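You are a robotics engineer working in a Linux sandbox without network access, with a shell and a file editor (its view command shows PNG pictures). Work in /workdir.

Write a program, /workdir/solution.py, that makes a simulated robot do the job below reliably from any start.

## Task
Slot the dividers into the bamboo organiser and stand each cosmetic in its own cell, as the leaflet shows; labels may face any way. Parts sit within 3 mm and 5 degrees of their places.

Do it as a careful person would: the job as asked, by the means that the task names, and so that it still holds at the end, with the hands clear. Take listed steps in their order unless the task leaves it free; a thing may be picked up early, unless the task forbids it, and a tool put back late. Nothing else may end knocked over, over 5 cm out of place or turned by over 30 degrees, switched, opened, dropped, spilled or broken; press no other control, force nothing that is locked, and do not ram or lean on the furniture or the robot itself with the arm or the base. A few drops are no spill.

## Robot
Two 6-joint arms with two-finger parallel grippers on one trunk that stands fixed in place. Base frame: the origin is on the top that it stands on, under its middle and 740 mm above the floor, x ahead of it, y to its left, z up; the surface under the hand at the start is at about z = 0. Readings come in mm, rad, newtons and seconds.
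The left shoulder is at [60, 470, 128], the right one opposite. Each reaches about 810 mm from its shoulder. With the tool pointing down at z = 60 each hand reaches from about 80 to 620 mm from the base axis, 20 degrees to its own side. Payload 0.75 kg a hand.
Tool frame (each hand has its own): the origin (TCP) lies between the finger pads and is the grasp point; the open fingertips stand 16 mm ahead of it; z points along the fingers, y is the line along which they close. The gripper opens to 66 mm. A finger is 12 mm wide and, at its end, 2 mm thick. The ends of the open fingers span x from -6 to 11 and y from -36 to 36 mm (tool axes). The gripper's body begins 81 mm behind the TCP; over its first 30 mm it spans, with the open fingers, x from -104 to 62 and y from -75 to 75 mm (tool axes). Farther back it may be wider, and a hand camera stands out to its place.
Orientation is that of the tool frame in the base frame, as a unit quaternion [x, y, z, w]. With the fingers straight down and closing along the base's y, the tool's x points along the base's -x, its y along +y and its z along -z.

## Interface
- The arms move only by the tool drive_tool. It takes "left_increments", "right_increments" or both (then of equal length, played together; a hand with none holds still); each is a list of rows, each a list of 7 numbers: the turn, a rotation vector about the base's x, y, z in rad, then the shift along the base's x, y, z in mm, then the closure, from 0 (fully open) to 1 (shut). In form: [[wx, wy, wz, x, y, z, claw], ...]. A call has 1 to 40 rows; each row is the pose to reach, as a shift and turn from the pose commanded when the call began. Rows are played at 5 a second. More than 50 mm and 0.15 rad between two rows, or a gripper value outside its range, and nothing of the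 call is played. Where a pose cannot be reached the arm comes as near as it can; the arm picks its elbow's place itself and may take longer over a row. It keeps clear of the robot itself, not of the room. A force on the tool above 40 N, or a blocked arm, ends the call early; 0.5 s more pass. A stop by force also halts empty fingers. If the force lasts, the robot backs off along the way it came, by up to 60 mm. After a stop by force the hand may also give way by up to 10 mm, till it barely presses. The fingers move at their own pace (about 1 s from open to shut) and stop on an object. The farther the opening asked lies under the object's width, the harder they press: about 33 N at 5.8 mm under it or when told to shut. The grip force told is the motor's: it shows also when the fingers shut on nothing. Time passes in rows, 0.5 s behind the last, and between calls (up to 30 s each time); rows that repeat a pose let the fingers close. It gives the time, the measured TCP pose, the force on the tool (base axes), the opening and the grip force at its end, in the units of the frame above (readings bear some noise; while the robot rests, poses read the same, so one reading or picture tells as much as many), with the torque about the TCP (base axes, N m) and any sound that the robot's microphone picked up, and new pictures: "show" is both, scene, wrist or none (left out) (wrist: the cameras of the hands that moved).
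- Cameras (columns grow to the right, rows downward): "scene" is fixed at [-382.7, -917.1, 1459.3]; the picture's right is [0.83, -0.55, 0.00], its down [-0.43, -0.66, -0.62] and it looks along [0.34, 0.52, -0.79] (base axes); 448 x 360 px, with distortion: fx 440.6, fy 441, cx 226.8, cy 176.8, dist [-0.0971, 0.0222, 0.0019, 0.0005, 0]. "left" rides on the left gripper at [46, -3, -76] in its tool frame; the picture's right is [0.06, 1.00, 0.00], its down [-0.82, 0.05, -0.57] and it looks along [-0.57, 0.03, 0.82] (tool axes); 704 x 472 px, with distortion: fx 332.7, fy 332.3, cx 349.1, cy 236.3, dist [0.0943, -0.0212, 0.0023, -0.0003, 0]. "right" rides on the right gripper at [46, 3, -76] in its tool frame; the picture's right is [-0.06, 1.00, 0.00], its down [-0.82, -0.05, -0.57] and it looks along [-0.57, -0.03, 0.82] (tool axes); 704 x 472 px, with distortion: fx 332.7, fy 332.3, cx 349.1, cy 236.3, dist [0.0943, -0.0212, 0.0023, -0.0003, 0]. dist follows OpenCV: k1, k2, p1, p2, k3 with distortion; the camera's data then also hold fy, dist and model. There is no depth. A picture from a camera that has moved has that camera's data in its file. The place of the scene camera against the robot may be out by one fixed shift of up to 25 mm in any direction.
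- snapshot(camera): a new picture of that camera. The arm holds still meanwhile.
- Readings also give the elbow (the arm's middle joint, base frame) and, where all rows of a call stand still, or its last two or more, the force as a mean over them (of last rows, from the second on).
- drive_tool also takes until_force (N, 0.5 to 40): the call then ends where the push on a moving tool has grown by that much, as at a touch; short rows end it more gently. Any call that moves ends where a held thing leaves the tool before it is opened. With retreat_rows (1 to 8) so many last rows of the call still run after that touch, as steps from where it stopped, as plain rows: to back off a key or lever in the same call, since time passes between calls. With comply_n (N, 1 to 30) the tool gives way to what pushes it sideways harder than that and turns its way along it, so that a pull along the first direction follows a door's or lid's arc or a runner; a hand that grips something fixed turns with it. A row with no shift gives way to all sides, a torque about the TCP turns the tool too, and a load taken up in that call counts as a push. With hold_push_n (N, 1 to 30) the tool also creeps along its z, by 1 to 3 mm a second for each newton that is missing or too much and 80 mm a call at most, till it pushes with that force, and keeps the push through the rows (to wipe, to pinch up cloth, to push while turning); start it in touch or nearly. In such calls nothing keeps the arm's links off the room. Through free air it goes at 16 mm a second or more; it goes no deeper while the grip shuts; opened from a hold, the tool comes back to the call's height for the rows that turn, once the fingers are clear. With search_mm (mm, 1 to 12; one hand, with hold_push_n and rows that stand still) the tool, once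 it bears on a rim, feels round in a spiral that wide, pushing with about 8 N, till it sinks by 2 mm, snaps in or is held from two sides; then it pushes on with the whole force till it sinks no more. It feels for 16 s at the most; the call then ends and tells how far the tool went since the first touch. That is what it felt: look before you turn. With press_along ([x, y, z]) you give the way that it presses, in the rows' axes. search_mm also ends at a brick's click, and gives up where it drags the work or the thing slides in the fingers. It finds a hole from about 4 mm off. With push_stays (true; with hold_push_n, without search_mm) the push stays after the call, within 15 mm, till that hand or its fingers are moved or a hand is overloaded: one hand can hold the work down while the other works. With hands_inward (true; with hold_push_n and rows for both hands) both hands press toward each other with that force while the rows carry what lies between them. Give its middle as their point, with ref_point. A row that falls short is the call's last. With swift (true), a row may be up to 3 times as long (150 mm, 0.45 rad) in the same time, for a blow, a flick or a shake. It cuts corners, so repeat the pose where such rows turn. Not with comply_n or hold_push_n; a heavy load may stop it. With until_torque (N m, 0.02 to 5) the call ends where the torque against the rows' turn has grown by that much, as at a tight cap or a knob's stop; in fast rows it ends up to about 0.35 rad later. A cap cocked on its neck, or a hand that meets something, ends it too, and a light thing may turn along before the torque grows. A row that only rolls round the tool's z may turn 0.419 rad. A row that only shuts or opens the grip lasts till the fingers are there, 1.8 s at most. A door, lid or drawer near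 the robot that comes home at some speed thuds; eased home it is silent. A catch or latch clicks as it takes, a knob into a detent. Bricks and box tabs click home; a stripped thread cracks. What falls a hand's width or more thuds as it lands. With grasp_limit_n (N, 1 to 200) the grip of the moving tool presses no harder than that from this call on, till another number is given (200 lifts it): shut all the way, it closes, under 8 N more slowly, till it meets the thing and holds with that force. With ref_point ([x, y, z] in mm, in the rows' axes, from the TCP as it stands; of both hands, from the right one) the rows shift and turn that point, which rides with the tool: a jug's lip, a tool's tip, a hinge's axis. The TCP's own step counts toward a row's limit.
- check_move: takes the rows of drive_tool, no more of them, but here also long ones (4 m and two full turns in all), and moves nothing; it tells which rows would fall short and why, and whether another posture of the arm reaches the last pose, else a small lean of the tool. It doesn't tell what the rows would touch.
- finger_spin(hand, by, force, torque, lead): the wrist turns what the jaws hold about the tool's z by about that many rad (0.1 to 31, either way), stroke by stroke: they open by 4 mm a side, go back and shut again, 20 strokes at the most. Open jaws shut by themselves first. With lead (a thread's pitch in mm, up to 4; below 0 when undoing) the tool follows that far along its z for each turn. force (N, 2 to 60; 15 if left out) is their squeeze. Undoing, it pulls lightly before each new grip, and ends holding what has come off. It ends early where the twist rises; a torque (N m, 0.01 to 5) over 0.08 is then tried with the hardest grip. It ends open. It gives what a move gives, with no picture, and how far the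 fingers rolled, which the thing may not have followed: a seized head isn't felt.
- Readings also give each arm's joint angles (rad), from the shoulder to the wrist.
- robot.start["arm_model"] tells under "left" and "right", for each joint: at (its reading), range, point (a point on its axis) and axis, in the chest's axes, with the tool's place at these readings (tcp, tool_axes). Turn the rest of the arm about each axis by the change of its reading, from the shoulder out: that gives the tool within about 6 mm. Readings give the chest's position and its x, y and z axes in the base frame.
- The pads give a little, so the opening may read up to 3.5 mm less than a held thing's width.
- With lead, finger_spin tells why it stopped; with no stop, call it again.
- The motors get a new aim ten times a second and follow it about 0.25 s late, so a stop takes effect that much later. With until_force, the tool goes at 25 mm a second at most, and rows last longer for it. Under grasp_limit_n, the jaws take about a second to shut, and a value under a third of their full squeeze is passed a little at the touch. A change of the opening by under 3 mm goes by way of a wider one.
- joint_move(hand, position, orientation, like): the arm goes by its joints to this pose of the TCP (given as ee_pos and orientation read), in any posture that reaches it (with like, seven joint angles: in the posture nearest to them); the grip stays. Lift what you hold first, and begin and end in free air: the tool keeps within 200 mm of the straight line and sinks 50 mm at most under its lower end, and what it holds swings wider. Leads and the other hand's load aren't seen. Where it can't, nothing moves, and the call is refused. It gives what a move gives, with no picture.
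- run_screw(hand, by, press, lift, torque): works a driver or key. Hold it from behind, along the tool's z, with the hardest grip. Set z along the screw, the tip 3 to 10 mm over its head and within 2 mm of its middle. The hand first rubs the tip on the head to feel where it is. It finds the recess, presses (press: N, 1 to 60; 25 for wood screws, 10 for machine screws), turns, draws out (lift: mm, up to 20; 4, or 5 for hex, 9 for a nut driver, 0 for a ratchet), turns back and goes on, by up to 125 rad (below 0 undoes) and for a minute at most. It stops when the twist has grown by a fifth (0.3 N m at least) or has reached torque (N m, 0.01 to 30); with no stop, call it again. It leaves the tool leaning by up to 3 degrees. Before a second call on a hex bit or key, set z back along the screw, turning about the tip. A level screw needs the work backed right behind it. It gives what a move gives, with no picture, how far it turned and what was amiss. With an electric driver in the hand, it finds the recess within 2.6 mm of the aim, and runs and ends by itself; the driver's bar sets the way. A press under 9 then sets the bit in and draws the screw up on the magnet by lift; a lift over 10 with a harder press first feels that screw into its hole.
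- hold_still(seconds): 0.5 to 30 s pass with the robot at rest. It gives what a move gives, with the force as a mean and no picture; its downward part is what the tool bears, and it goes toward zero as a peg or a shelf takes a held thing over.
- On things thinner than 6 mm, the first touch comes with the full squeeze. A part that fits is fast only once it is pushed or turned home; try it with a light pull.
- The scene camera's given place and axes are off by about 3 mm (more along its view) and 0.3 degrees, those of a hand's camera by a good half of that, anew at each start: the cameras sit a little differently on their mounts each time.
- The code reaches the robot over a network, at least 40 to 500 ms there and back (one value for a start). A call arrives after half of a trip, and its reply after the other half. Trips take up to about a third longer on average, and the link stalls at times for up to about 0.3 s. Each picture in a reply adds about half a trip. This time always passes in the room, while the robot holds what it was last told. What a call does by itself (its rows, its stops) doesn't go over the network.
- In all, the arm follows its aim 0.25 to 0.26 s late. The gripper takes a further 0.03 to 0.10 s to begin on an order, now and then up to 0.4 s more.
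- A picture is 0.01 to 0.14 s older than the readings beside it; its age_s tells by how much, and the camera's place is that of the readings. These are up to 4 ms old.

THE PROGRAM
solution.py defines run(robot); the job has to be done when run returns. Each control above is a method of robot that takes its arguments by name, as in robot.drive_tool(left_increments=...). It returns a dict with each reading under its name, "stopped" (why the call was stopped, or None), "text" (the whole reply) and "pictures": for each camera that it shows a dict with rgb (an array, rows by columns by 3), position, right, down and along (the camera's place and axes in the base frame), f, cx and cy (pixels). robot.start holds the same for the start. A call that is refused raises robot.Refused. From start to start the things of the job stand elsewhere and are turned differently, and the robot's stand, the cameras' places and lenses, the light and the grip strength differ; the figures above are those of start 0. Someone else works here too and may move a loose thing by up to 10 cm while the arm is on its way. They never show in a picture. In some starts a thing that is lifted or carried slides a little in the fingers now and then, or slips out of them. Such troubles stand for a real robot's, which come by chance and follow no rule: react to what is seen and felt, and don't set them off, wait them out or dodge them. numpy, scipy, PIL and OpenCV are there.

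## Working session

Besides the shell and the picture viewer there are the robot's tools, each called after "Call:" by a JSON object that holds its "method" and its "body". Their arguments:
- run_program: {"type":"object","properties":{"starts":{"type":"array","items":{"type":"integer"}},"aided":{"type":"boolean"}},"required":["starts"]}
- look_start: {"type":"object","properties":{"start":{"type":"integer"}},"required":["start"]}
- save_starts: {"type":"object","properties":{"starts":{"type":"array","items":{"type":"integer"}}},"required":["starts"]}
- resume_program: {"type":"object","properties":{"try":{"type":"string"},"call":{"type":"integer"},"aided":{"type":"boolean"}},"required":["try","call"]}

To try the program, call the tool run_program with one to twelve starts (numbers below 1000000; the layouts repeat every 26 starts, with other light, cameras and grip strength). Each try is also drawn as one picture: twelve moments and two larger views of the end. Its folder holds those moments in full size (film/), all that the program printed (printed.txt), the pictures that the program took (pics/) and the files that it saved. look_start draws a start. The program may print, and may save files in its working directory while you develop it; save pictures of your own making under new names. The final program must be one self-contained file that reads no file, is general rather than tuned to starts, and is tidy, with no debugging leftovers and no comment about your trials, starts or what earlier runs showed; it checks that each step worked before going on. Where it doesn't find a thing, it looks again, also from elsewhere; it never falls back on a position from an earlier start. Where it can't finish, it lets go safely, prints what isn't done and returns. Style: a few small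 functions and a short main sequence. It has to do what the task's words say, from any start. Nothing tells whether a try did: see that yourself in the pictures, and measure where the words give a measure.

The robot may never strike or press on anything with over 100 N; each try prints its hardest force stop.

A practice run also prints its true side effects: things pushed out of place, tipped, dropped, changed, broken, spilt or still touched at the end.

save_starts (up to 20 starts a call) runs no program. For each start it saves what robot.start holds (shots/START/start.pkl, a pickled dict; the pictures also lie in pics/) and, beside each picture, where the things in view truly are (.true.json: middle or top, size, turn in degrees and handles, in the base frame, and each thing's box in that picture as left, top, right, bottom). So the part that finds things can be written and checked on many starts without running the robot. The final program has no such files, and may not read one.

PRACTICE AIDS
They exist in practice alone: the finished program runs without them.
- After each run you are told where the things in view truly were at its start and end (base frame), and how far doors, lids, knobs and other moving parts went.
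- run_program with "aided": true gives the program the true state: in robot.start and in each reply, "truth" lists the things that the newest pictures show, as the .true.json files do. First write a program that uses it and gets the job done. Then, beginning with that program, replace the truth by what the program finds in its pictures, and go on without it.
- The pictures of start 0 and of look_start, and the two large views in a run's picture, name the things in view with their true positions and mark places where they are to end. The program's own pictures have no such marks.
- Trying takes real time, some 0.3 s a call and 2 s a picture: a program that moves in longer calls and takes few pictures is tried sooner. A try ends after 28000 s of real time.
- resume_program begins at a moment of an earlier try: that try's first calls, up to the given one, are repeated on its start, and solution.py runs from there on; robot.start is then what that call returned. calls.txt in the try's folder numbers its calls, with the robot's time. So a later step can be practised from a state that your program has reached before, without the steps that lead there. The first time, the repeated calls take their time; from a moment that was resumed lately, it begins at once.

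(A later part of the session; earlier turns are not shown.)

```bash
cd /workdir; cat src/h_plan.py src/i_handle.py src/z_main.py
```

```text
# ---------------------------------------------------------------- planning

BITE = shift(3, 0, 10)
LIFT, STAND_OFF, PLAY = 55.0, 50.0, 7.0
GOOD, FAIR = 26.0, 16.0
# The hand behind the fingers as balls (x, y, z, radius): its rail, its camera, its bracket and the wrist.
BODY = np.array([(x, y, -87, 21) for x in (-20, 10) for y in np.linspace(-62, 62, 9)] + [(32, 0, -90, 18), (51, 0, -81, 19)]
                + [(x, y, -117, 32) for x in (-55, -75, -95) for y in (-6, 6)] + [(0, 0, z, 42) for z in (-120, -150, -180, -210)])


def hand_balls(gap):
    z = np.array([16.7, 11, 5, -2, -10, -20, -30, -42, -55, -68])
    near, far, inner, outer = (np.interp(z, (-68, -55, -40, -20, 0, 16.7), sizes) for sizes in (
        (-30, -27, -22, -14.6, -7.3, -1.2), (28, 26, 22, 15.3, 12, 9.1), (8, 6.5, 5, 3.2, 1.5, 0), (45, 29, 27, 19, 10, 2)))
    return np.vstack([np.c_[x, side * (gap / 2 + y), z, np.clip(-z / 20, 0, 4)]
                      for x in (near, (near + far) / 2, far) for y in (inner, outer) for side in (-1, 1)] + [BODY])


def arm_balls(arm, q, balls):
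    """Centres and radii of the balls that ride on the tool, and of those that stand for the forearm."""
    elbow, wrist, tool = arm.links(q)
    forearm = np.linspace(elbow[..., :3, 3], wrist[..., :3, 3], 6, axis=-2)
    return np.concatenate([carry(tool, balls[:, :3]), forearm], -2), np.r_[balls[:, 3], 75, 50, 45, 45, 45, 45]


def room(arm, q, balls, things):
    """How far the arm, and the balls that ride on its tool, keep from the things."""
    centres, radii = arm_balls(arm, q, balls)
    return (clearance(things, centres) - radii).min(-1)


class Limb:
    """An arm as an obstacle for the other one."""

    def __init__(self, arm, q):
        self.centres, self.radii = arm_balls(arm, q, np.vstack([BODY, [(0, y, z, 28) for y in (-35, 35) for z in (-45, -8)]]))

    def distance(self, points):
        return (norm(points[..., None, :] - self.centres, axis=-1) - self.radii).min(-1)


def lift_off(scene, thing):
    """The shift that lifts a thing clear: straight up, unless something overhangs it."""
    ways = np.c_[rings(18, count=8), np.full(9, LIFT)]
    points = carry(thing.pose, thing.shell) + ways[:, None, None] * np.array([0.4, 0.7, 1])[:, None, None]
    free = np.minimum(clearance(scene.others(thing, *scene.floors), points).min((1, 2)), 8)
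    return shift(*ways[np.argmax(free + 5 * (np.arange(9) == 0)) if isinstance(thing, Cosmetic) else 0])


def rate(scene, arm, thing, pose, grips, gap, lift, ignore=()):
    """For each grip on a thing at this pose: the best spin about the thing's axis, and its score (below 0: no way)."""
    tools = (pose @ thing.spins @ grips[:, None]).reshape(-1, 4, 4)
    stations = [tools, tools @ shift(z=-STAND_OFF), lift @ tools, tools @ shift(z=-STAND_OFF / 2), shift(*lift[:3, 3] / 2) @ tools]
    q = arm.joints_for(np.array(stations))
    itself = copy(thing)
    itself.pose = pose
    near = [other for other in scene.others(thing, *scene.floors, *ignore) if other.distance(pose[None, :3, 3])[0] < 330 or other.name == "wall"]
    reach, slant = slack(q).min(0), np.degrees(leaning(tools @ DOWN))
    free = np.where((reach > 0.03) & (slant < 62), 14.0, -1.0)
    for number, angles in enumerate(q):
        left = free > 0
        touchable = scene.floors + [itself] * (number in (0, 3))
        clear = room(arm, angles[left], hand_balls(gap), touchable) > 1.5
        free[left] = np.minimum(free[left], np.where(clear, room(arm, angles[left], hand_balls(gap), near) - 2, -1))
    score = np.where(free > 0, 10 + 6 * np.sqrt(np.abs(free)) + 40 * np.minimum(reach, 0.25) - slant / 6 - slant ** 2 / 600, -1).reshape(len(grips), -1)
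    return thing.spins[score.argmax(1)], score.max(1)


Move = namedtuple("Move", "score arm width spin grip goal lift")


def plan(scene, arms, thing, goal, start=None, ignore=()):
    """The best way for one hand to take a thing to the goal; None if there is none."""
    moves = []
    start, lift = (thing.pose, lift_off(scene, thing)) if start is None else (start, shift(z=LIFT))
    for arm in arms:
        for place, width, dislike in thing.holds:
            grips = shift(*place) @ turn("y", deg(np.arange(-130, 131, 10.0))) @ DOWN @ inv(BITE)
            spins, taking = rate(scene, arm, thing, start, grips, width + 2 * PLAY, lift, ignore)
            grips, spins, taking = grips[taking > 0], spins[taking > 0], taking[taking > 0]
            if len(grips):
                turns, leaving = rate(scene, arm, thing, goal, grips, width + PLAY + 2, shift(z=LIFT), ignore)
                moves += [Move(0.6 * min(one, two) + 0.2 * (one + two) - dislike, arm, width, spin, grip, goal @ end, lift)
                          for one, two, grip, spin, end in zip(taking, leaving, grips, spins, turns) if two > 0]
    return max(moves, key=lambda move: move.score, default=None)


def free_spots(scene, arms, thing, goal):
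    """Level places with room to stand a thing on its way to the goal, the best first."""
    spots = np.moveaxis(np.mgrid[110:560:10.0, -400:400:10, 30:31], 0, -1)[:, :, 0]
    ground = scene.ground(spots)
    level = np.all([scene.ground(spots + (x, y, 0)) == ground for x in (-22, 22) for y in (-22, 22)], 0) & (ground < FLOOR)
    merit = np.minimum(clearance(scene.others(thing, *scene.floors), spots), 85) - 999 * ~level - 99 * (clearance(scene.stands, spots) < 40)
    for place in thing.pose, goal:
        arm = min(arms, key=lambda one: norm(one.shoulder[:2, 3] - place[:2, 3]))
        distance = norm(spots[..., :2] - arm.shoulder[:2, 3], axis=-1)
        merit -= 0.4 * np.maximum(np.abs(distance - 380) - 110, 0) + 0.02 * norm(spots - place[:3, 3], axis=-1)
    return [shift(*spot[:2], scene.ground(spot[None])[0]) for spot in peaks(spots, merit, 8, 55)]


def stopovers(scene, arms, thing, goal):
    """Poses to leave a thing in, each with the pose to take it to next and a handicap.

    A fallen thing that can only be gripped from straight above is first laid down somewhere more open.
    """
    spots = free_spots(scene, arms, thing, goal)
    yield from ((spot, goal, 0) for spot in spots)
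    if leaning(thing.pose) > 0.01:
        for spot, yaw in product(spots[:5], deg(np.arange(0, 360, 45))):
            lying = scene.grounded(thing, (spot @ turn("z", yaw) @ turn("y", deg(90)) @ shift(z=-thing.height / 2))[None])[0]
            if np.ptp(scene.ground(carry(lying, 1.2 * thing.shell - (0, 0, 10)))) == 0:
                yield lying, spot, 5


def by_way_of_spot(scene, arms, thing, goal, onward=True):
    """The best move to a place from which a thing can go on, and the score of the worse of the two legs."""
    best = None, -np.inf
    for stop, then, handicap in stopovers(scene, arms, thing, goal):
        if best[1] > GOOD - handicap:
            break
        first = plan(scene, arms, thing, stop)
        second = plan(scene, arms, thing, then, stop) if first and onward else first
        if second and min(first.score, second.score) - handicap > best[1]:
            best = first, min(first.score, second.score) - handicap
    return best


def next_move(scene, arms, thing, goal, movable):
    """What to move next, and how, to get a thing to its goal: directly, by way of a free spot, or after clearing the way."""
    direct = plan(scene, arms, thing, goal)
    if direct and direct.score > GOOD:
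        return thing, direct
    first, score = by_way_of_spot(scene, arms, thing, goal) if isinstance(thing, Cosmetic) else (None, -np.inf)
    if direct and direct.score > max(score - 5, FAIR):
        return thing, direct
    if score > FAIR:
        return thing, first
    sites = np.array([thing.pose[:3, 3], goal[:3, 3]]) + (0, 0, 40)
    for other in sorted((one for one in movable if one is not thing), key=lambda one: one.distance(sites).min())[:4]:
        freed = plan(scene, arms, thing, goal, ignore=[other])
        if freed and freed.score > (direct.score + 3 if direct else 0) and (aside := by_way_of_spot(scene, arms, other, other.pose, False)[0]):
            return other, aside
    if direct or first:
        return thing, direct or first
    raise Trouble(f"there is no way to move the {thing.name}")


def exits(arm, q):
    """Joint angles above the given ones from which to travel on, the best first."""
    tool = arm.tool_at(q)
    ways = np.array([(x, y, max(height - tool[2, 3], 0)) for height in (240, 200, 160, 0) for x, y in rings(50, 100, 160, count=12)])
    ways = ways[np.argsort(norm(ways[:, :2], axis=1) - 1.5 * ways[:, 2], kind="stable")]
    angles = arm.joints_for(shift(*ways.T) @ tool)
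    return angles[(slack(angles) > 0.02) & (np.abs(angles - q).max(1) < 1.5)]


def route(scene, arm, goal, balls, load=None):
    """Joint angles that lead up from where the arm is, across and down to the goal, clear of everything; None if there are none."""
    things = scene.others(load) + [Limb(scene.partner(arm), scene.partner(arm).q)]

    def clear(start, end, margin):
        count = int(max(norm((arm.tool_at(start) - arm.tool_at(end))[:3, 3]) / 10, np.abs(end - start).max() / 0.08)) + 2
        return room(arm, np.linspace(start, end, count), balls, things).min() > margin

    for wish in (22, 14, 8, 3):
        ends = [(q, min(wish, room(arm, q, balls, things) - 1.5)) for q in (arm.q, goal)]
        ups, downs = (list(islice((via for via in exits(arm, q) if clear(q, via, margin)), 4)) for q, margin in ends)
        for middle in [], [arm.joints_for(stance(300, -250 * arm.sign, 260, 0, 0))]:
            for up, down in product(ups, downs):
                way = [up, *middle, down]
                if all(clear(start, end, wish) for start, end in zip(way, way[1:])):
                    note("route", wish, len(middle), arm.tool_at(up)[:3, 3], arm.tool_at(down)[:3, 3])
                    return [*way, goal]
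    return None


def stance(x, y, z, yaw, tilt):
    return flat(x, y, deg(yaw), z) @ turn("y", deg(tilt)) @ DOWN


def vantage(scene, arm, thing, goal):
    """The pose from which an idle hand best sees the other one let a thing down on its goal."""
    worker, target = scene.partner(arm), scene.tray if scene.contains(goal) else goal
    limbs = [Limb(worker, q) for q in worker.joints_for(shift(z=[0, -LIFT]) @ worker.tool)]
    yaws = np.repeat(np.arange(-170, 181, 10), 2)
    stances = flat(*target[:2, 3], deg(50 * arm.sign + yaws)) @ np.array([stance(-250, 0, 180, 0, -16), stance(-205, 0, 180, 0, -12)] * 36)
    q, balls, points = arm.joints_for(stances), hand_balls(OPENING), carry(thing.pose, thing.shell)
    free = (slack(q) > 0.05) & (room(arm, q, balls, scene.others()) > 20) & (room(arm, q, balls, limbs) > 40)
    merits = [unhidden((tool @ arm.mount)[:3, 3], points, scene.others(thing)).mean() - abs(yaw) / 300 + 0.1 * arm.is_at(tool)
              for tool, yaw in zip(stances[free], yaws[free])]
    best = stances[free][np.argsort(merits)[::-1][:4]]
    return next((tool for tool in best if route(scene, arm, arm.joints_for(tool), balls)), arm.tool)
# ---------------------------------------------------------------- handling

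def travel(scene, arm, tool, gap=None, load=None):
    """Take the hand up, across and down to a pose; with a gap, the fingers go to it once they are up."""
    balls = hand_balls(gap or arm.gap)
    if load:
        balls = np.vstack([balls, np.c_[carry(inv(arm.tool) @ load.pose, load.shell), np.zeros(len(load.shell))]])
    way = route(scene, arm, arm.joints_for(tool), balls, load)
    if not way:
        raise Trouble(f"the {arm.side} arm has no free way")
    if gap and abs(gap - arm.gap) > 1:
        arm.follow([way.pop(0)], 30, 0)
        arm.closure = 1 - gap / OPENING
    arm.follow(way, 30, 0)


def parking(arm):
    return stance(390, -370 * arm.sign, 280, 0, 0)


def stand_by(scene, arm, rest):
    """Take an idle hand to a pose, unless it is there."""
    if not arm.is_at(rest):
        travel(scene, arm, rest, OPENING)


class Transfer:
    """One hand taking one thing to the goal of a move, while the other hand watches.

    held is the thing's pose in the tool's frame.
    """

    def __init__(self, scene, thing, move):
        self.scene, self.thing, self.move, self.arm, self.helper = scene, thing, move, move.arm, scene.partner(move.arm)
        self.seat, self.held, self.source = inv(scene.tray) @ move.goal, inv(move.grip), thing.pose @ move.spin @ move.grip

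    @property
    def goal(self):
        return self.scene.tray @ self.seat

    def tool_for(self, offset):
        """Where the tool has to be for the thing to have this offset from its goal, in the goal's axes."""
        return self.goal @ offset @ inv(self.held)

    def above(self, height):
        return shift(z=height) @ self.tool_for(np.eye(4))

    def height(self):
        return self.arm.tool[2, 3] - self.above(0)[2, 3]

    def holding(self):
        return self.arm.closure == 1 and max(self.move.width - 6, 1.5) < self.arm.gap < self.move.width + 3

    def make_way(self):
        """Park the other hand if it is near the way that this one has to go."""
        arm, helper, ends = self.arm, self.helper, np.array([self.source, self.above(0)])
        low, high = arm.joints_for(ends), arm.joints_for(shift(z=LIFT + 40) @ ends)
        way = np.vstack([low, np.linspace(arm.q, high[0], 12), np.linspace(*high, 12)])
        if room(arm, way, hand_balls(OPENING), [Limb(helper, helper.q)]).min() < 60:
            stand_by(self.scene, helper, parking(helper))

    def take(self):
        """Look at the thing from close by, grip it and lift it."""
        scene, thing, move, arm = self.scene, self.thing, self.move, self.arm
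        travel(scene, arm, self.source @ shift(z=-STAND_OFF), move.width + 2 * PLAY)
        expected = thing.pose
        if not scene.confirm(thing, [scene.look(arm)], 0.45) or norm((thing.pose - expected)[:3, 3]) > 7:
            raise Trouble(f"the {thing.name} is not where it was")
        self.source = thing.pose @ move.spin @ move.grip
        arm.glide(self.source, 10)
        arm.settle(self.source, 1.3, BITE, 2.5)
        arm.set_gap(0)
        note("gripped", thing.name, arm.gap, move.width, step_between(self.source, arm.tool) * SHOW, arm.force)
        if not self.holding():
            raise Trouble(f"the fingers missed the {thing.name}")
        self.held = stepped(self.held, step_between(self.held, inv(arm.tool) @ thing.pose @ move.spin) * [0, 1, 0, 1, 0, 1])
        arm.glide(move.lift @ arm.tool, 9, 0)

    def bring(self):
        """Carry the thing to above its goal, and the other hand to where it sees it."""
        scene, thing, arm = self.scene, self.thing, self.arm
        thing.pose = arm.tool @ self.held
        travel(scene, arm, self.above(LIFT), load=thing)
        thing.pose = arm.tool @ self.held
        stand_by(scene, self.helper, vantage(scene, self.helper, thing, self.goal))

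    def look(self):
        """Pictures from both hands, matched on the organiser. A hand sees its own divider edge-on, which misleads."""
        side, own = self.scene.look(self.helper), self.scene.look(self.arm)
        self.scene.track([side])
        side.camera = self.scene.track([own]) @ side.camera
        return [side] if isinstance(self.thing, Divider) else [side, own]

    def inspect(self):
        """See how the thing sits in the fingers, in which it may have slid or turned."""
        thing, found = self.thing, []
        thing.pose, views, bite = self.arm.tool @ self.held, self.look(), self.arm.tool @ BITE
        for angle, across, along in product((0, -1, 1, -2, 2), (0, -1, 1), (0, 1)):
            thing.pose = bite @ shift(3 * across, 0, 4 * along) @ turn("y", 0.1 * angle) @ inv(BITE) @ self.held
            shares = refit(thing, views, self.scene.others(thing), (0.005, 0.06, 0.005, 2, 0.3, 2), (9, 6, 4, 3, 2), bite, quiet=True)
            found.append((shares.mean() - 0.01 * (abs(angle) + abs(across) + along), thing.pose, shares))
        share, pose, shares = max(found, key=lambda one: one[0])
        note("in hand", thing.name, shares, found[0][0], step_between(np.eye(4), inv(bite) @ pose @ inv(self.held) @ BITE) * SHOW, self.arm.gap)
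        if share > 0.3:
            self.held = inv(self.arm.tool) @ pose
        thing.pose = self.arm.tool @ self.held
        self.report("watched")

    def report(self, word):
        note(word, step_between(self.goal, self.arm.tool @ self.held) * SHOW, self.arm.force)

    def stand_down(self):
        """Let a cosmetic down on its goal. Returns whether it got there."""
        stages = [(44, 1.5, 3), (27, 2.5, 5)] * self.scene.contains(self.goal) + [(2.2, 0.8, 1.6)]
        for height, within, depth in stages:
            self.arm.glide(self.above(height), 6)
            self.report("down")
            if self.height() > height + 7:
                return False
            self.arm.settle(self.above(height), within, self.held, depth)
        self.report("settled")
        return self.height() < 6

    def slot_in(self):
        """Dip one end of a divider into its groove, push it to the wall, level it and press it home. Returns whether it went."""
        arm, thing = self.arm, self.thing
        along, height, dip = np.array([(-1.8, 43, 7.5), (-1.4, 36.5, 7.5), (2.4, 35, 7.5), (2.2, 24, 0)]).T
        ways = [self.tool_for(shift(side * along, 0, height) @ turn("y", side * dip / thing.half[0])) for side in (-1, 1)]
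        way = max(ways, key=lambda tools: slack(arm.joints_for(tools)).min())
        arm.glide(way[0], 7)
        arm.settle(way[0], 0.7, self.held, 1.3)
        for tool in way[1:]:
            self.report("slot")
            arm.glide(tool, 3, 0)
        self.report("slot")
        self.inspect()
        if carry(thing.pose, thing.shell[[0, -3]])[:, 2].max() > RIM - 1.5:
            return False
        arm.glide(self.above(20), 3, 0)
        self.report("lower")
        arm.settle(self.above(20), 0.8, self.held, 4)
        self.report("trimmed")
        arm.glide(self.above(-4), 3, 0)
        self.report("home")
        return self.height() < 2.5

    def release(self):
        """Let go, draw back and see where the thing has stayed."""
        let_go(self.arm, self.move.width + PLAY + 2)
        self.thing.pose = self.goal
        seen = self.scene.confirm(self.thing, self.look())
        note("PLACED", self.thing.name, seen, step_between(self.goal, self.thing.pose) * SHOW)
        if not seen:
            raise Trouble(f"the {self.thing.name} has not stayed where it was put")

    def perform(self):
        self.make_way()
        self.take()
        self.bring()
        for _ in range(6):
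            if not self.holding():
                raise Trouble(f"the {self.thing.name} has slipped out")
            self.inspect()
            if self.slot_in() if isinstance(self.thing, Divider) else self.stand_down():
                return self.release()
            note("BLOCKED")
            self.arm.glide(shift(z=LIFT - self.height()) @ self.arm.tool, 7, 0)
        raise SystemError("blocked")


def let_go(arm, gap):
    arm.set_gap(gap)
    arm.glide(arm.tool @ shift(z=-STAND_OFF), 9, 0)
# ---------------------------------------------------------------- the job

# Where each hand's camera looks over the table from: x, y, z, yaw and tilt.
SURVEY = {
    "left": [(130, 140, 260, -30, 10), (150, 90, 230, -105, 0), (120, 160, 230, -15, 0), (180, 150, 250, 55, 0),
             (470, 300, 220, -105, 0), (420, 280, 260, -165, 10), (430, 80, 280, 180, 25)],
    "right": [(130, -170, 240, 30, 10), (140, -150, 220, 90, 5), (100, -210, 220, -30, 0), (440, -110, 280, -90, 15),
              (390, -70, 230, -45, 5), (150, -340, 270, 45, 10), (460, -410, 230, 75, 0), (430, -340, 280, 120, 10), (350, -400, 230, 150, 5)]}


def survey(arms):
    """Pictures of the whole table. Both hands have to be up, and end parked."""
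    views = []
    for arm, places in (arms[1], []), (arms[0], SURVEY["left"]), (arms[1], SURVEY["right"]):
        for place in places:
            arm.follow([arm.joints_for(stance(*place))], 35, 0)
            views.append(arm.look())
        arm.follow([arm.joints_for(parking(arm))], 35, 0)
    return views


def seats_for(dividers, cosmetics):
    """Where in the organiser the leaflet wants each thing, in its order."""
    slots = [flat(x, 0, deg(90), FLOOR) for x in (PITCH / 2, -PITCH / 2)] + [flat(0, y, 0, FLOOR) for y in (-PITCH, 0, PITCH)]
    cells = [shift(PITCH * (1 - k // 4), PITCH * (1.5 - k % 4), FLOOR) for k in range(len(cosmetics))]
    return dict(zip(dividers + cosmetics, slots + cells))


def misplaced(thing, goal):
    """How far a thing's middle is from its place; a tilt counts by what it adds at the ends."""
    middle = shift(z=thing.height / 2)
    return norm((thing.pose @ middle - goal @ middle)[:3, 3]) + 40 * leaning(thing.pose)


def take_stock(scene, arms):
    """Look over the table again and find whatever is no longer where it was."""
    for arm in arms:
        if arm.closure == 1:
            let_go(arm, arm.gap + PLAY + 2)
    for arm in sorted(arms, key=lambda one: -one.tool[2, 3]):
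        stand_by(scene, arm, parking(arm))
    views = [scene.study(view) for view in survey(arms)]
    scene.track(views)
    gone = [thing for thing in scene.loose if not scene.confirm(thing, views, 0.5 if scene.contains(thing.pose) else 0.8)]
    note("gone", [thing.name for thing in gone])
    if any(isinstance(thing, Divider) for thing in gone):
        raise SystemError("divider gone")
    if gone and (missing := scene.find_cosmetics(gone, views)):
        raise SystemError(str([thing.name for thing in missing]))


def run(robot):
    arms = [Arm(robot, side) for side in ("left", "right")]
    views = survey(arms)
    scene = Scene(arms, views)
    views = [scene.study(view) for view in views]
    dividers, cosmetics = scene.find_dividers(views), [Cosmetic(name) for name in COSMETICS]
    scene.loose, scene.stands = list(dividers), [Block("stand", thing.pose, (110, 20, 12)) for thing in dividers]
    missing = scene.find_cosmetics(cosmetics, views)
    note("missing", [thing.name for thing in missing])
    seats, troubles = seats_for(dividers, cosmetics), 0
    for _ in range(28):
        goals = {thing: scene.tray @ seat for thing, seat in seats.items()}
        todo = [thing for thing in goals if misplaced(thing, goals[thing]) > (2.4 if thing in cosmetics else 4)]
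        if not todo:
            break
        try:
            thing, move = next_move(scene, arms, todo[0], goals[todo[0]], [one for one in todo if one in cosmetics])
            note("MOVE", thing.name, move.arm.side, move.score, thing.pose[:3, 3], move.goal[:3, 3], np.degrees(leaning(np.array([thing.pose, thing.pose @ move.spin @ move.grip @ DOWN, move.goal @ move.grip @ DOWN]))))
            Transfer(scene, thing, move).perform()
        except Trouble as trouble:
            print("Trouble:", trouble)
            note("TROUBLE", trouble)
            troubles += 1
            if troubles > 2:
                break
            take_stock(scene, arms)
    take_stock(scene, arms)
    note("final", np.array([misplaced(thing, scene.tray @ seats[thing]) for thing in goals]))
    note("offsets", np.array([(inv(scene.tray @ seats[thing]) @ thing.pose)[:2, 3] for thing in cosmetics]).ravel())
```

```bash
cd /workdir; grep -v "refit\|route\|^\[[0-9]*\] pin\|lock" runs/016_start0/notes.txt | cut -c1-170 | sed -n 1,140p
```

```text
[36] calibration [ 0.32 -0.27  0.06 -0.66 -0.51 -0.14  0.72 -0.14  0.26 -2.91 -0.16 -3.22] [295.2   16.2   -0.    19.87   0.08   0.  ] [0.96 0.98 0.93 0.93 0.9  0.97 0.95
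[36] missing []
[36] MOVE long divider left 42.45 [203.37 261.64   8.  ] [317.2   16.16  16.  ] [0. 0. 0.]
[39] confirm long divider 1.10 0.90 1.10 [-0.   -0.   -0.06 -0.   -0.49 -0.  ]
[43] gripped long divider 3.00 4 [-0.43  0.1   0.26  0.17 -0.74 -0.37] [-2.1 -0.4  1.1]
[48] in hand long divider [0.66] 0.60 [ 0.1  -2.26 -0.31  0.88 -0.03 -0.24] 3.00
[48] watched [ 2.22  0.15  0.16 -0.72 -2.57 53.22] [ 3.  -4.5 -0.3]
[52] slot [-4.89 -0.39 -0.18  0.51 -1.74 43.44] [-1.2  3.9 -1.4]
[53] slot [-5.15 -0.06 -0.18  0.08 -2.11 36.97] [ 1.8 -3.9  0. ]
[54] slot [-5.49 -0.06 -0.37 -0.53 -0.31 35.35] [ 0.8 -1.1 -1.4]
[55] slot [-0.18 -0.08  0.04  0.6   0.38 25.89] [ 0.8 -2.2 -0.2]
[57] in hand long divider [0.61] 0.49 [ 0.11  3.71  0.3  -1.71 -0.15  0.57] 3.00
[57] watched [-3.88 -0.07 -0.57  0.03 -0.19 26.56] [ 0.8 -2.2 -0.2]
[57] BLOCKED
[60] in hand long divider [0.65] 0.65 [ 0.06 -0.26 -0.08  0.74 -0.09 -0.07] 3.00
[60] watched [-3.77  0.17 -0.62 -1.23 -0.96 55.62] [ 2.5 -3.4 -0.9]
[61] slot [-4.92  0.25  0.08 -0.49 -1.31 42.4 ] [-1.5  1.6 -2.3]
[62] slot [-5.31 -0.18 -0.07  0.77 -1.83 37.52] [-0.4  1.4 -0.4]
[63] slot [-5.55 -0.25 -0.1  -0.34  1.66 37.22] [-2.1  3.3 -1. ]
[64] slot [-0.07 -0.06  0.13  1.31  1.85 25.14] [-1.4  3.8 -1.1]
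[66] in hand long divider [0.57] 0.57 [ 0.07 -0.14 -0.09 -0.4  -0.02 -0.08] 3.00
[66] watched [ 0.08  0.01 -0.3   0.61  0.79 25.07] [-1.4  3.8 -1.1]
[67] lower [-0.1  -0.13  0.25  1.76 -0.65 19.34] [ 2.7 -3.6  0.4]
[72] trimmed [-0.46  0.9  -0.2   0.53 -0.03 19.89] [ 0.4  1.2 -0.6]
[73] home [-0.32 -0.06  0.07  0.68 -0.67  0.45] [-3.8  7.1  0.1]
[77] confirm long divider 1.00 0.80 1.00 [ 0.   -0.   -0.1   0.24 -2.1  -0.  ]
[77] PLACED long divider True [ 0.   -0.   -0.1   0.24 -2.1  -0.  ]
[77] MOVE long divider left 42.45 [257.43 261.33   8.  ] [270.91  17.94  16.  ] [0. 0. 0.]
[80] confirm long divider 1.06 0.86 1.06 [-0.    0.   -0.01 -0.3  -0.55 -0.  ]
[83] gripped long divider 3.00 4 [ 0.45 -0.16 -0.1   0.1  -0.31 -1.44] [2.2 0.9 0. ]
[87] in hand long divider [0.63] 0.63 [ 0.11 -0.24 -0.08 -0.51 -0.05 -0.91] 3.00
[87] watched [ 0.1  -0.34 -0.26 -1.54 -0.76 56.87] [ 1.1 -3.6 -0.9]
[94] slot [-4.95 -0.57  0.05 -0.09 -1.36 43.25] [ 1.3 -0.7 -1.5]
[95] slot [-5.   -0.13 -0.05  0.63 -1.18 36.2 ] [ 2.9 -3.3 -0.8]
[96] slot [-5.42 -0.25 -0.11  0.2   0.83 36.24] [ 0.7 -0.8 -0.7]
[97] slot [-0.16 -0.14 -0.04  0.21  0.98 24.97] [-0.7  0.6 -1.3]
[99] in hand long divider [0.67] 0.66 [ 0.1  -0.11 -0.13  0.12  0.01  0.08] 3.00
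[99] watched [-0.05 -0.14 -0.16 -0.55  0.62 25.03] [-0.7  0.6 -1.3]
[100] lower [-0.16 -0.15 -0.11  0.72 -0.32 21.87] [ 0.5 -1.1 -1. ]
[100] trimmed [-0.16 -0.15 -0.11  0.72 -0.32 21.87] [ 0.5 -1.1 -1. ]
[101] home [-0.39 -0.2  -0.13  0.66 -0.61  0.76] [-0.9  3.3  0.7]
[105] confirm long divider 0.88 0.68 0.88 [ 0.   -0.    0.23 -0.04 -3.21  0.  ]
[105] PLACED long divider True [ 0.   -0.    0.23 -0.04 -3.21  0.  ]
[105] MOVE short divider left 34.49 [365.66 261.04   8.  ] [293.81 -25.32  16.  ] [0. 0. 0.]
[108] confirm short divider 0.89 0.69 0.89 [-0.    0.    0.15 -0.79 -0.76  0.  ]
[111] gripped short divider 3.00 4 [-0.15  0.44 -0.07  0.33 -0.13 -1.3 ] [ 2.2 -1.4  0.8]
[115] in hand short divider [0.44] 0.44 [-0.02 -1.59  0.03  1.6   0.01 -0.36] 3.00
[115] watched [  0.08  -1.39   0.08 -42.76  -0.45  56.48] [-0.6  1.1 -1.3]
[120] slot [-0.18 -6.47 -0.05  1.59 -0.49 42.84] [ 1.4 -3.2  0.2]
[121] slot [-0.29 -7.05 -0.07  2.28 -1.62 36.86] [ 5.5 -8.6  1.8]
[122] slot [-0.14 -6.8   0.04 -4.72 -0.75 37.29] [-6.8 10.6 -2.6]
[123] slot [-0.34 -0.53 -0.58 -4.55 -2.11 32.31] [-9.6 14.6  0. ]
[125] in hand short divider [0.65] 0.62 [-0.04  0.65 -0.37 -2.65  0.15 -1.1 ] 3.00
[125] watched [-0.28  0.13 -0.17 41.88 -1.14 33.39] [-9.6 14.6  0. ]
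[125] BLOCKED
[128] in hand short divider [0.54] 0.51 [-0.03  2.97 -0.31 -0.09  0.08 -0.3 ] 3.00
[128] watched [-0.26  3.16  0.06 41.97 -2.41 51.24] [  8.7 -14.    1.2]
[133] slot [ 0.16 -6.94  0.    1.88  0.19 43.2 ] [-1.7  1.9 -0.6]
[134] slot [ 0.16 -6.92 -0.14  1.17  0.95 35.8 ] [-0.2  2.4 -2.2]
[135] slot [ 0.08 -6.94  0.1  -1.11 -0.06 36.33] [ 3.2 -7.5  1.1]
[136] slot [ 0.01 -0.18  0.15 -1.66  0.54 28.05] [-4.  10.1 -1.8]
[138] in hand short divider [0.53] 0.47 [-0.03 -2.62  0.05 -0.65  0.08  0.67] 3.00
[138] watched [ 0.11 -2.82  0.28 -0.23  1.13 27.69] [-4.  10.1 -1.8]
[138] BLOCKED
[141] in hand short divider [0.51] 0.49 [-0.1   0.82 -0.04  0.29  0.1   0.49] 3.00
[141] watched [ 0.03 -2.25  0.31  0.51  0.95 56.38] [ 1.1 -2.3 -0.3]
[146] slot [ 0.08 -6.92  0.02  1.35 -0.09 42.29] [ 1.5 -4.1 -0.7]
[147] slot [ 0.04 -6.72 -0.08  0.67 -0.05 38.92] [ 0.5 -0.7  0.1]
[148] slot [ 0.1  -7.01  0.01 -0.14  1.04 34.22] [ 2.  -0.5 -1.1]
[149] slot [ 0.04 -0.32  0.17 -0.55  2.   26.77] [-3.9  6.5 -2.5]
[151] in hand short divider [0.58] 0.52 [-0.03 -0.37  0.2   0.48  0.02  0.26] 3.00
[151] watched [ 0.16 -0.71 -0.08 -0.95  2.32 26.56] [-3.9  6.5 -2.5]
[152] lower [ 0.19 -0.43 -0.32 -0.11  1.26 24.12] [-5.   8.7 -1.7]
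[153] trimmed [-0.04  0.02  0.04  0.16  0.55 23.31] [-2.4  4.8 -1.7]
[154] home [-0.48 -0.18  0.1   0.51 -0.7  -0.07] [ 3.5 -7.4  3.1]
[158] confirm short divider 0.90 0.70 0.90 [ 0.   -0.   -0.66 -2.6  -0.69 -0.  ]
[158] PLACED short divider True [ 0.   -0.   -0.66 -2.6  -0.69 -0.  ]
[158] MOVE short divider left 34.57 [311.54 261.58   8.  ] [293.    19.39  16.  ] [0. 0. 0.]
[161] confirm short divider 1.11 0.91 1.11 [-0.   -0.    0.16 -0.87 -1.35  0.  ]
[165] gripped short divider 3.00 4 [-0.23  0.05  0.2   0.44  0.24  1.32] [-0.1  0.6 -0.3]
[169] in hand short divider [0.42] 0.42 [-0.01  2.97  0.16 -2.   -0.06 -1.05] 3.00
[169] watched [ 0.03  2.81 -0.11 42.36  1.75 56.07] [ 4.7 -8.6  0.6]
[170] slot [ 0.09 -6.68 -0.06  1.75 -0.34 43.45] [ 2.1 -4.   0.8]
[171] slot [ 0.28 -6.84 -0.04  2.9  -0.06 37.32] [ 2.1 -2.   1.4]
[172] slot [ 0.08 -6.61  0.2  -2.7   0.61 36.32] [-0.8  4.9 -1.3]
[173] slot [-0.05 -0.19 -0.02 -2.2  -1.1  30.36] [0.7 1.  4.2]
[175] in hand short divider [0.42] 0.39 [-0.05  3.92  0.11  0.01  0.02 -0.23] 3.00
[175] watched [ -0.05   3.74  -0.2  -45.31  -1.47  30.91] [0.7 1.  4.2]
[175] BLOCKED
[178] in hand short divider [0.53] 0.52 [ 0.01  1.29 -0.07  1.46  0.07  0.84] 3.00
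[178] watched [  0.36   5.21  -0.21 -47.88   0.42  53.58] [-1.4  5.7 -3.1]
[185] slot [ 0.09 -6.76 -0.07  2.07 -0.24 42.39] [-1.   1.5 -0.2]
[186] slot [ 0.19 -6.88  0.06  2.56 -0.1  35.3 ] [ 1.  -2.7 -1.3]
[187] slot [-0.07 -6.86  0.24 -0.17  0.46 33.3 ] [ 0.4 -0.4 -0.5]
[188] slot [-0.02 -0.12 -0.14 -1.48 -1.31 24.4 ] [-0.6  0.1 -0.7]
[190] in hand short divider [0.44] 0.39 [-0.   -1.34 -0.1  -0.02  0.1  -0.25] 3.00
[190] watched [ 0.03 -1.41 -0.17 -1.4  -0.9  24.85] [-0.6  0.1 -0.7]
[191] lower [-0.   -0.37 -0.19 -0.31 -1.31 21.02] [ 0.5 -3.7  0. ]
[192] trimmed [ 0.22 -0.45  0.04 -0.04 -0.5  20.84] [ 1.  -2.  -0.1]
[193] home [-0.23 -0.43 -0.16 -1.13 -0.34 -0.07] [-3.3  6.5  1.4]
[197] confirm short divider 0.91 0.71 0.91 [-0.    0.   -0.26 -2.72 -0.68 -0.  ]
[197] PLACED short divider True [-0.    0.   -0.26 -2.72 -0.68 -0.  ]
[197] MOVE short divider left 34.65 [419.69 261.16   8.  ] [292.69  63.12  16.  ] [0. 0. 0.]
[200] confirm short divider 1.15 0.95 1.15 [-0.    0.    0.18 -0.99 -0.61  0.  ]
[202] gripped short divider 3.00 4 [ 0.33  0.04  0.16  1.54 -0.54 -1.29] [ 2.8 -1.   0. ]
[206] in hand short divider [0.56] 0.56 [ 0.03  0.96  0.    0.76  0.04 -0.75] 3.00
[206] watched [-0.03  1.05 -0.19 -0.05  0.83 54.98] [-1.8  1.5 -0.5]
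[207] slot [-0.21 -6.72 -0.17  2.06 -0.1  43.46] [ 1.4 -1.4  0. ]
[208] slot [ 0.43 -6.59 -0.06  0.97  1.39 35.01] [ 1.2 -0.1 -2. ]
[209] slot [-0.12 -6.73  0.18 -1.53 -0.5  35.86] [ 2.8 -3.9 -0.2]
[210] slot [-0.04  0.01 -0.01 -1.74 -0.7  24.88] [ 1.5 -1.3 -0.4]
[212] in hand short divider [0.48] 0.38 [ 0.02  1.1  -0.13 -1.26  0.07  1.09] 3.00
[212] watched [-0.01  1.15  0.12 -1.67 -0.38 23.76] [ 1.5 -1.3 -0.4]
[213] lower [-0.12  0.02  0.17 -0.34 -1.85 21.84] [ 1.  -1.8 -0.4]
[214] trimmed [ 0.23 -0.    0.06  0.07 -0.65 22.93] [ 0.6 -1.2  0.4]
[215] home [-0.37 -0.1   0.01  0.25 -1.2  -0.54] [ 3.6 -5.6  4.2]
[219] confirm short divider 0.83 0.63 0.83 [ 0.    0.    0.93 -3.07  0.4  -0.  ]
[219] PLACED short divider True [ 0.    0.    0.93 -3.07  0.4  -0.  ]
[219] MOVE primer right 38.07 [ 328.88 -231.05    8.  ] [336.6   85.53  16.  ] [ 0. 20. 20.]
[224] confirm primer 1.39 0.84 1.39 [ 0.    0.    0.   -0.25 -0.36  0.  ]
[227] gripped primer 24.90 25.13 [ 0.36  0.05  0.23  0.26  0.52 -2.13] [ 1.1 -0.2  0.5]
[232] in hand primer [0.72 0.66] 0.64 [ 0.16 -0.09 -0.06 -0.27 -0.07 -0.37] 24.90
[232] watched [-0.4   0.19  0.06  1.42 -0.46 54.18] [-1.7 -5.4 -4.3]
Traceback (most recent call last):
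  File "solution.py", line 1359, in run
    _run(_LOG)
    ~~~~^^^^^^
  File "solution.py", line 1294, in run
    Transfer(scene, thing, move).perform()
    ~~~~~~~~~~~~~~~~~~~~~~~~~~~~~~~~~~~~^^
  File "solution.py", line 1213, in perform
    if self.slot_in() if isinstance(self.thing, Divider) else self.stand_down():
                                                              ~~~~~~~~~~~~~~~^^
  File "solution.py", line 1163, in stand_down
    stages = [(44, 1.5, 3), (27, 2.5, 5)] * self.scene.contains(self.goal) + [(2.2, 0.8, 1.6)]
             ~~~~~~~~~~~~~~~~~~~~~~~~~~~~~^~~~~~~~~~~~~~~~~~~~~~~~~~~~~~~~
TypeError: can't multiply sequence by non-int of type 'numpy.bool'
```

```bash
cd /workdir; grep "refit rim\|lock" runs/016_start0/notes.txt | cut -c1-150 | sed -n 1,90p
```

```text
[36] lock left [ 0.01  0.01  0.   -0.78 -0.16  1.95] [0.98]
[36] lock right [ 0.01  0.04 -0.01 -1.35 -1.25  3.58] [0.98]
[48] refit rim [ 0.   -0.   -0.04  0.02  0.13  0.79] [0.   0.   0.1  0.24 0.28 0.28] [0.83]
[48] refit rim [ 0.    0.    0.07 -0.66 -0.04 -0.04] [0.   0.   0.14 0.07 0.65 0.1 ] [0.89]
[57] refit rim [-0.   -0.    0.31  0.17  0.51  0.33] [0.   0.   0.1  0.25 0.27 0.28] [0.84]
[57] refit rim [ 0.    0.   -0.01 -0.51  0.6  -0.19] [0.   0.   0.18 0.05 0.42 0.07] [0.68]
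[57] lock left [ 0.01 -0.01 -0.01 -1.79  0.67 -3.05] [0.39]
[60] refit rim [-0.   -0.    0.06  0.52 -0.43  0.18] [0.   0.   0.1  0.25 0.28 0.29] [0.78]
[60] refit rim [ 0.   -0.   -0.01 -0.6  -0.    0.06] [0.   0.   0.15 0.06 0.46 0.1 ] [0.77]
[66] refit rim [-0.   -0.    0.49  0.28  1.11  0.19] [0.   0.   0.1  0.25 0.27 0.27] [0.86]
[66] refit rim [ 0.    0.   -0.04 -0.9   0.25 -0.17] [0.   0.   0.18 0.05 0.64 0.07] [0.68]
[66] lock left [ 0.02  0.01  0.02 -9.24 -0.69 23.14] [0.81]
[66] refit rim [-0.   -0.    0.15 -1.45 -0.03 -0.46] [0.   0.   0.26 0.31 1.5  0.66] [0.6]
[77] refit rim [-0.   -0.    0.08  0.31 -0.1   0.07] [0.   0.   0.09 0.23 0.24 0.23] [0.97]
[77] refit rim [-0.   -0.   -0.02 -0.91  0.02 -0.07] [0.   0.   0.14 0.06 0.25 0.09] [0.78]
[87] refit rim [-0.   -0.    0.03  0.5  -0.13  0.27] [0.   0.   0.1  0.25 0.25 0.25] [0.9]
[87] refit rim [-0.    0.    0.09 -0.07 -0.09 -0.08] [0.   0.   0.17 0.06 0.49 0.11] [0.92]
[99] refit rim [-0.   -0.   -0.05  0.31  0.56 -0.06] [0.   0.   0.11 0.28 0.25 0.26] [0.86]
[99] refit rim [-0.   -0.    0.23 -0.64 -0.1   0.3 ] [0.   0.   0.21 0.06 0.63 0.09] [0.77]
[105] refit rim [-0.   -0.   -0.26  0.46  0.17  0.11] [0.   0.   0.1  0.24 0.25 0.24] [0.94]
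[105] refit rim [-0.    0.    0.12 -0.39  0.02 -0.05] [0.   0.   0.17 0.06 0.24 0.1 ] [0.9]
[115] refit rim [ 0.   -0.   -0.15  0.16 -0.03  0.09] [0.   0.   0.1  0.23 0.26 0.24] [0.91]
[115] refit rim [ 0.    0.   -0.11 -0.21  0.58 -0.1 ] [0.   0.   0.2  1.19 0.07 0.12] [0.63]
[115] lock left [-0.01  0.01  0.01 -1.06  0.2  -0.02] [0.76]
[115] refit rim [-0.    0.    0.06  0.42  0.09 -0.09] [0.   0.   0.05 0.04 0.08 0.11] [0.77]
[125] refit rim [-0.    0.   -0.11  4.38 -0.94  0.39] [0.   0.   0.15 0.38 0.34 0.3 ] [0.62]
[125] lock right [-0.    0.    0.01 -0.98  0.3   0.34] [0.92]
[125] refit rim [-0.    0.   -0.01  0.37  0.32  0.05] [0.   0.   0.09 0.23 0.25 0.24] [0.91]
[125] refit rim [ 0.    0.    0.04 -0.    0.78 -0.22] [0.   0.   0.22 1.26 0.3  0.66] [0.51]
[125] lock left [-0.04 -0.02  0.   -5.83 -0.4   0.75] [0.2]
[128] refit rim [ 0.   -0.   -0.03  0.04 -0.76  0.04] [0.   0.   0.1  0.23 0.26 0.24] [0.93]
[128] refit rim [-0.    0.    0.03 -0.09  0.84 -0.36] [0.   0.   0.17 0.22 0.12 0.15] [0.65]
[128] lock left [ 0.   -0.02  0.02  4.31  0.51  1.44] [0.68]
[128] refit rim [ 0.   -0.   -0.68  0.09 -0.82 -0.12] [0.   0.   0.22 1.03 0.16 0.56] [0.39]
[138] refit rim [ 0.   -0.   -0.13 -0.07 -0.53  0.08] [0.   0.   0.1  0.23 0.27 0.26] [0.85]
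[138] refit rim [ 0.   -0.   -0.06  0.25  0.41 -0.28] [0.   0.   0.25 0.77 0.29 0.59] [0.52]
[138] lock left [ 0.05 -0.01 -0.02 -2.99 -1.24 -4.18] [0.17]
[141] refit rim [ 0.   -0.    0.04 -0.35 -0.46  0.11] [0.   0.   0.1  0.23 0.26 0.25] [0.9]
[141] refit rim [ 0.    0.   -0.1   0.08  0.43 -0.32] [0.   0.   0.2  0.63 0.07 0.13] [0.69]
[141] lock left [ 0.01 -0.01  0.01 -0.28 -0.62  0.09] [0.55]
[151] refit rim [-0.    0.    0.11  0.01 -0.37  0.08] [0.   0.   0.1  0.23 0.27 0.26] [0.86]
[151] refit rim [ 0.   -0.   -0.06  0.05  0.45 -0.29] [0.   0.   0.25 0.79 0.3  0.6 ] [0.53]
[151] lock left [-0.01  0.01  0.02 -1.93  0.18  0.59] [0.21]
[158] refit rim [-0.   -0.    0.06 -0.05 -0.46  0.08] [0.   0.   0.1  0.23 0.26 0.25] [0.88]
[158] refit rim [ 0.    0.   -0.09 -0.19  0.49 -0.09] [0.   0.   0.22 0.25 0.08 0.15] [0.67]
[158] lock left [-0.08  0.04 -0.   -0.18  2.04 -1.23] [0.43]
[169] refit rim [-0.   -0.    0.08  0.27 -0.47  0.05] [0.   0.   0.1  0.26 0.27 0.27] [0.81]
[169] refit rim [-0.   -0.   -0.02 -0.16  0.07 -0.28] [0.   0.   0.15 0.65 0.07 0.08] [0.67]
[169] lock left [-0.01  0.    0.01  1.4   0.99 -0.07] [0.74]
[169] refit rim [-0.   -0.    0.14  0.12 -0.22 -0.24] [0.   0.   0.08 0.11 0.07 0.08] [0.81]
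[175] refit rim [ 0.    0.   -0.    0.48 -0.13  0.04] [0.   0.   0.21 0.45 0.34 0.34] [0.48]
[175] lock right [-0.    0.    0.01 -1.12  0.54  0.4 ] [0.8]
[175] refit rim [-0.   -0.    0.01  0.29  0.26  0.15] [0.   0.   0.11 0.28 0.26 0.26] [0.79]
[175] refit rim [ 0.   -0.   -0.01  0.16  0.29  0.02] [0.   0.   0.03 0.04 0.07 0.07] [0.64]
[175] lock left [ 0.01 -0.    0.02  1.29  0.09  0.06] [0.64]
[175] refit rim [ 0.   -0.   -0.18 -0.07  0.33  0.03] [0.   0.   0.03 0.04 0.07 0.07] [0.64]
[178] refit rim [ 0.   -0.    0.04 -0.21 -0.3   0.18] [0.   0.   0.14 0.36 0.29 0.32] [0.67]
[178] lock right [ 0.02  0.02  0.03 -6.52 -2.71  6.03] [0.69]
[178] refit rim [-0.    0.   -0.85 -1.87  2.58  0.2 ] [0.   0.   0.15 0.36 0.33 0.38] [0.53]
[178] refit rim [ 0.   -0.   -0.03  0.    0.2  -0.02] [0.   0.   0.04 0.04 0.07 0.09] [0.64]
[178] lock left [ 0.03 -0.    0.02  1.07 -0.72  0.02] [0.65]
[178] refit rim [ 0.   -0.   -0.26 -0.01  0.39 -0.02] [0.   0.   0.04 0.04 0.07 0.09] [0.61]
[190] refit rim [ 0.   -0.    0.    0.04 -0.2   0.16] [0.   0.   0.11 0.27 0.27 0.27] [0.76]
[190] refit rim [ 0.   -0.    0.17  0.14  0.22  0.01] [0.   0.   0.33 0.8  0.08 0.07] [0.71]
[197] refit rim [-0.   -0.   -0.18  0.01 -0.16  0.04] [0.   0.   0.1  0.24 0.25 0.24] [0.9]
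[197] refit rim [-0.   -0.   -0.06 -0.08  0.28 -0.21] [0.   0.   0.16 0.27 0.07 0.07] [0.8]
[206] refit rim [-0.   -0.    0.07  0.04 -0.28  0.04] [0.   0.   0.1  0.27 0.27 0.28] [0.91]
[206] refit rim [-0.    0.   -0.04 -0.66 -0.09  0.08] [0.   0.   0.21 0.51 0.11 0.23] [0.53]
[206] lock left [ 0.01  0.1  -0.04 -1.81  0.34  0.14] [0.57]
[212] refit rim [-0.   -0.    0.03  0.66  0.08  0.05] [0.   0.   0.1  0.27 0.27 0.28] [0.88]
[212] refit rim [-0.   -0.   -0.09  0.11  0.19 -0.16] [0.   0.   0.23 0.85 0.35 0.6 ] [0.44]
[212] lock left [ 0.07  0.03 -0.01 -0.24 -5.05  1.51] [0.37]
[219] refit rim [-0.   -0.   -0.    0.01 -0.06  0.1 ] [0.   0.   0.1  0.24 0.25 0.24] [0.95]
[219] refit rim [-0.    0.    0.02  0.21  0.19 -0.15] [0.   0.   0.21 0.64 0.28 0.61] [0.63]
[219] lock left [ -0.07  -0.08  -0.    11.24   1.62 -33.54] [0.47]
[232] refit rim [-0.    0.   -0.04 -0.22 -0.52  0.23] [0.   0.   0.08 0.16 0.17 0.19] [0.97]
[232] refit rim [-0.    0.    0.02 -0.32  0.18 -0.14] [0.   0.   0.35 0.42 0.37 0.67] [0.73]
```

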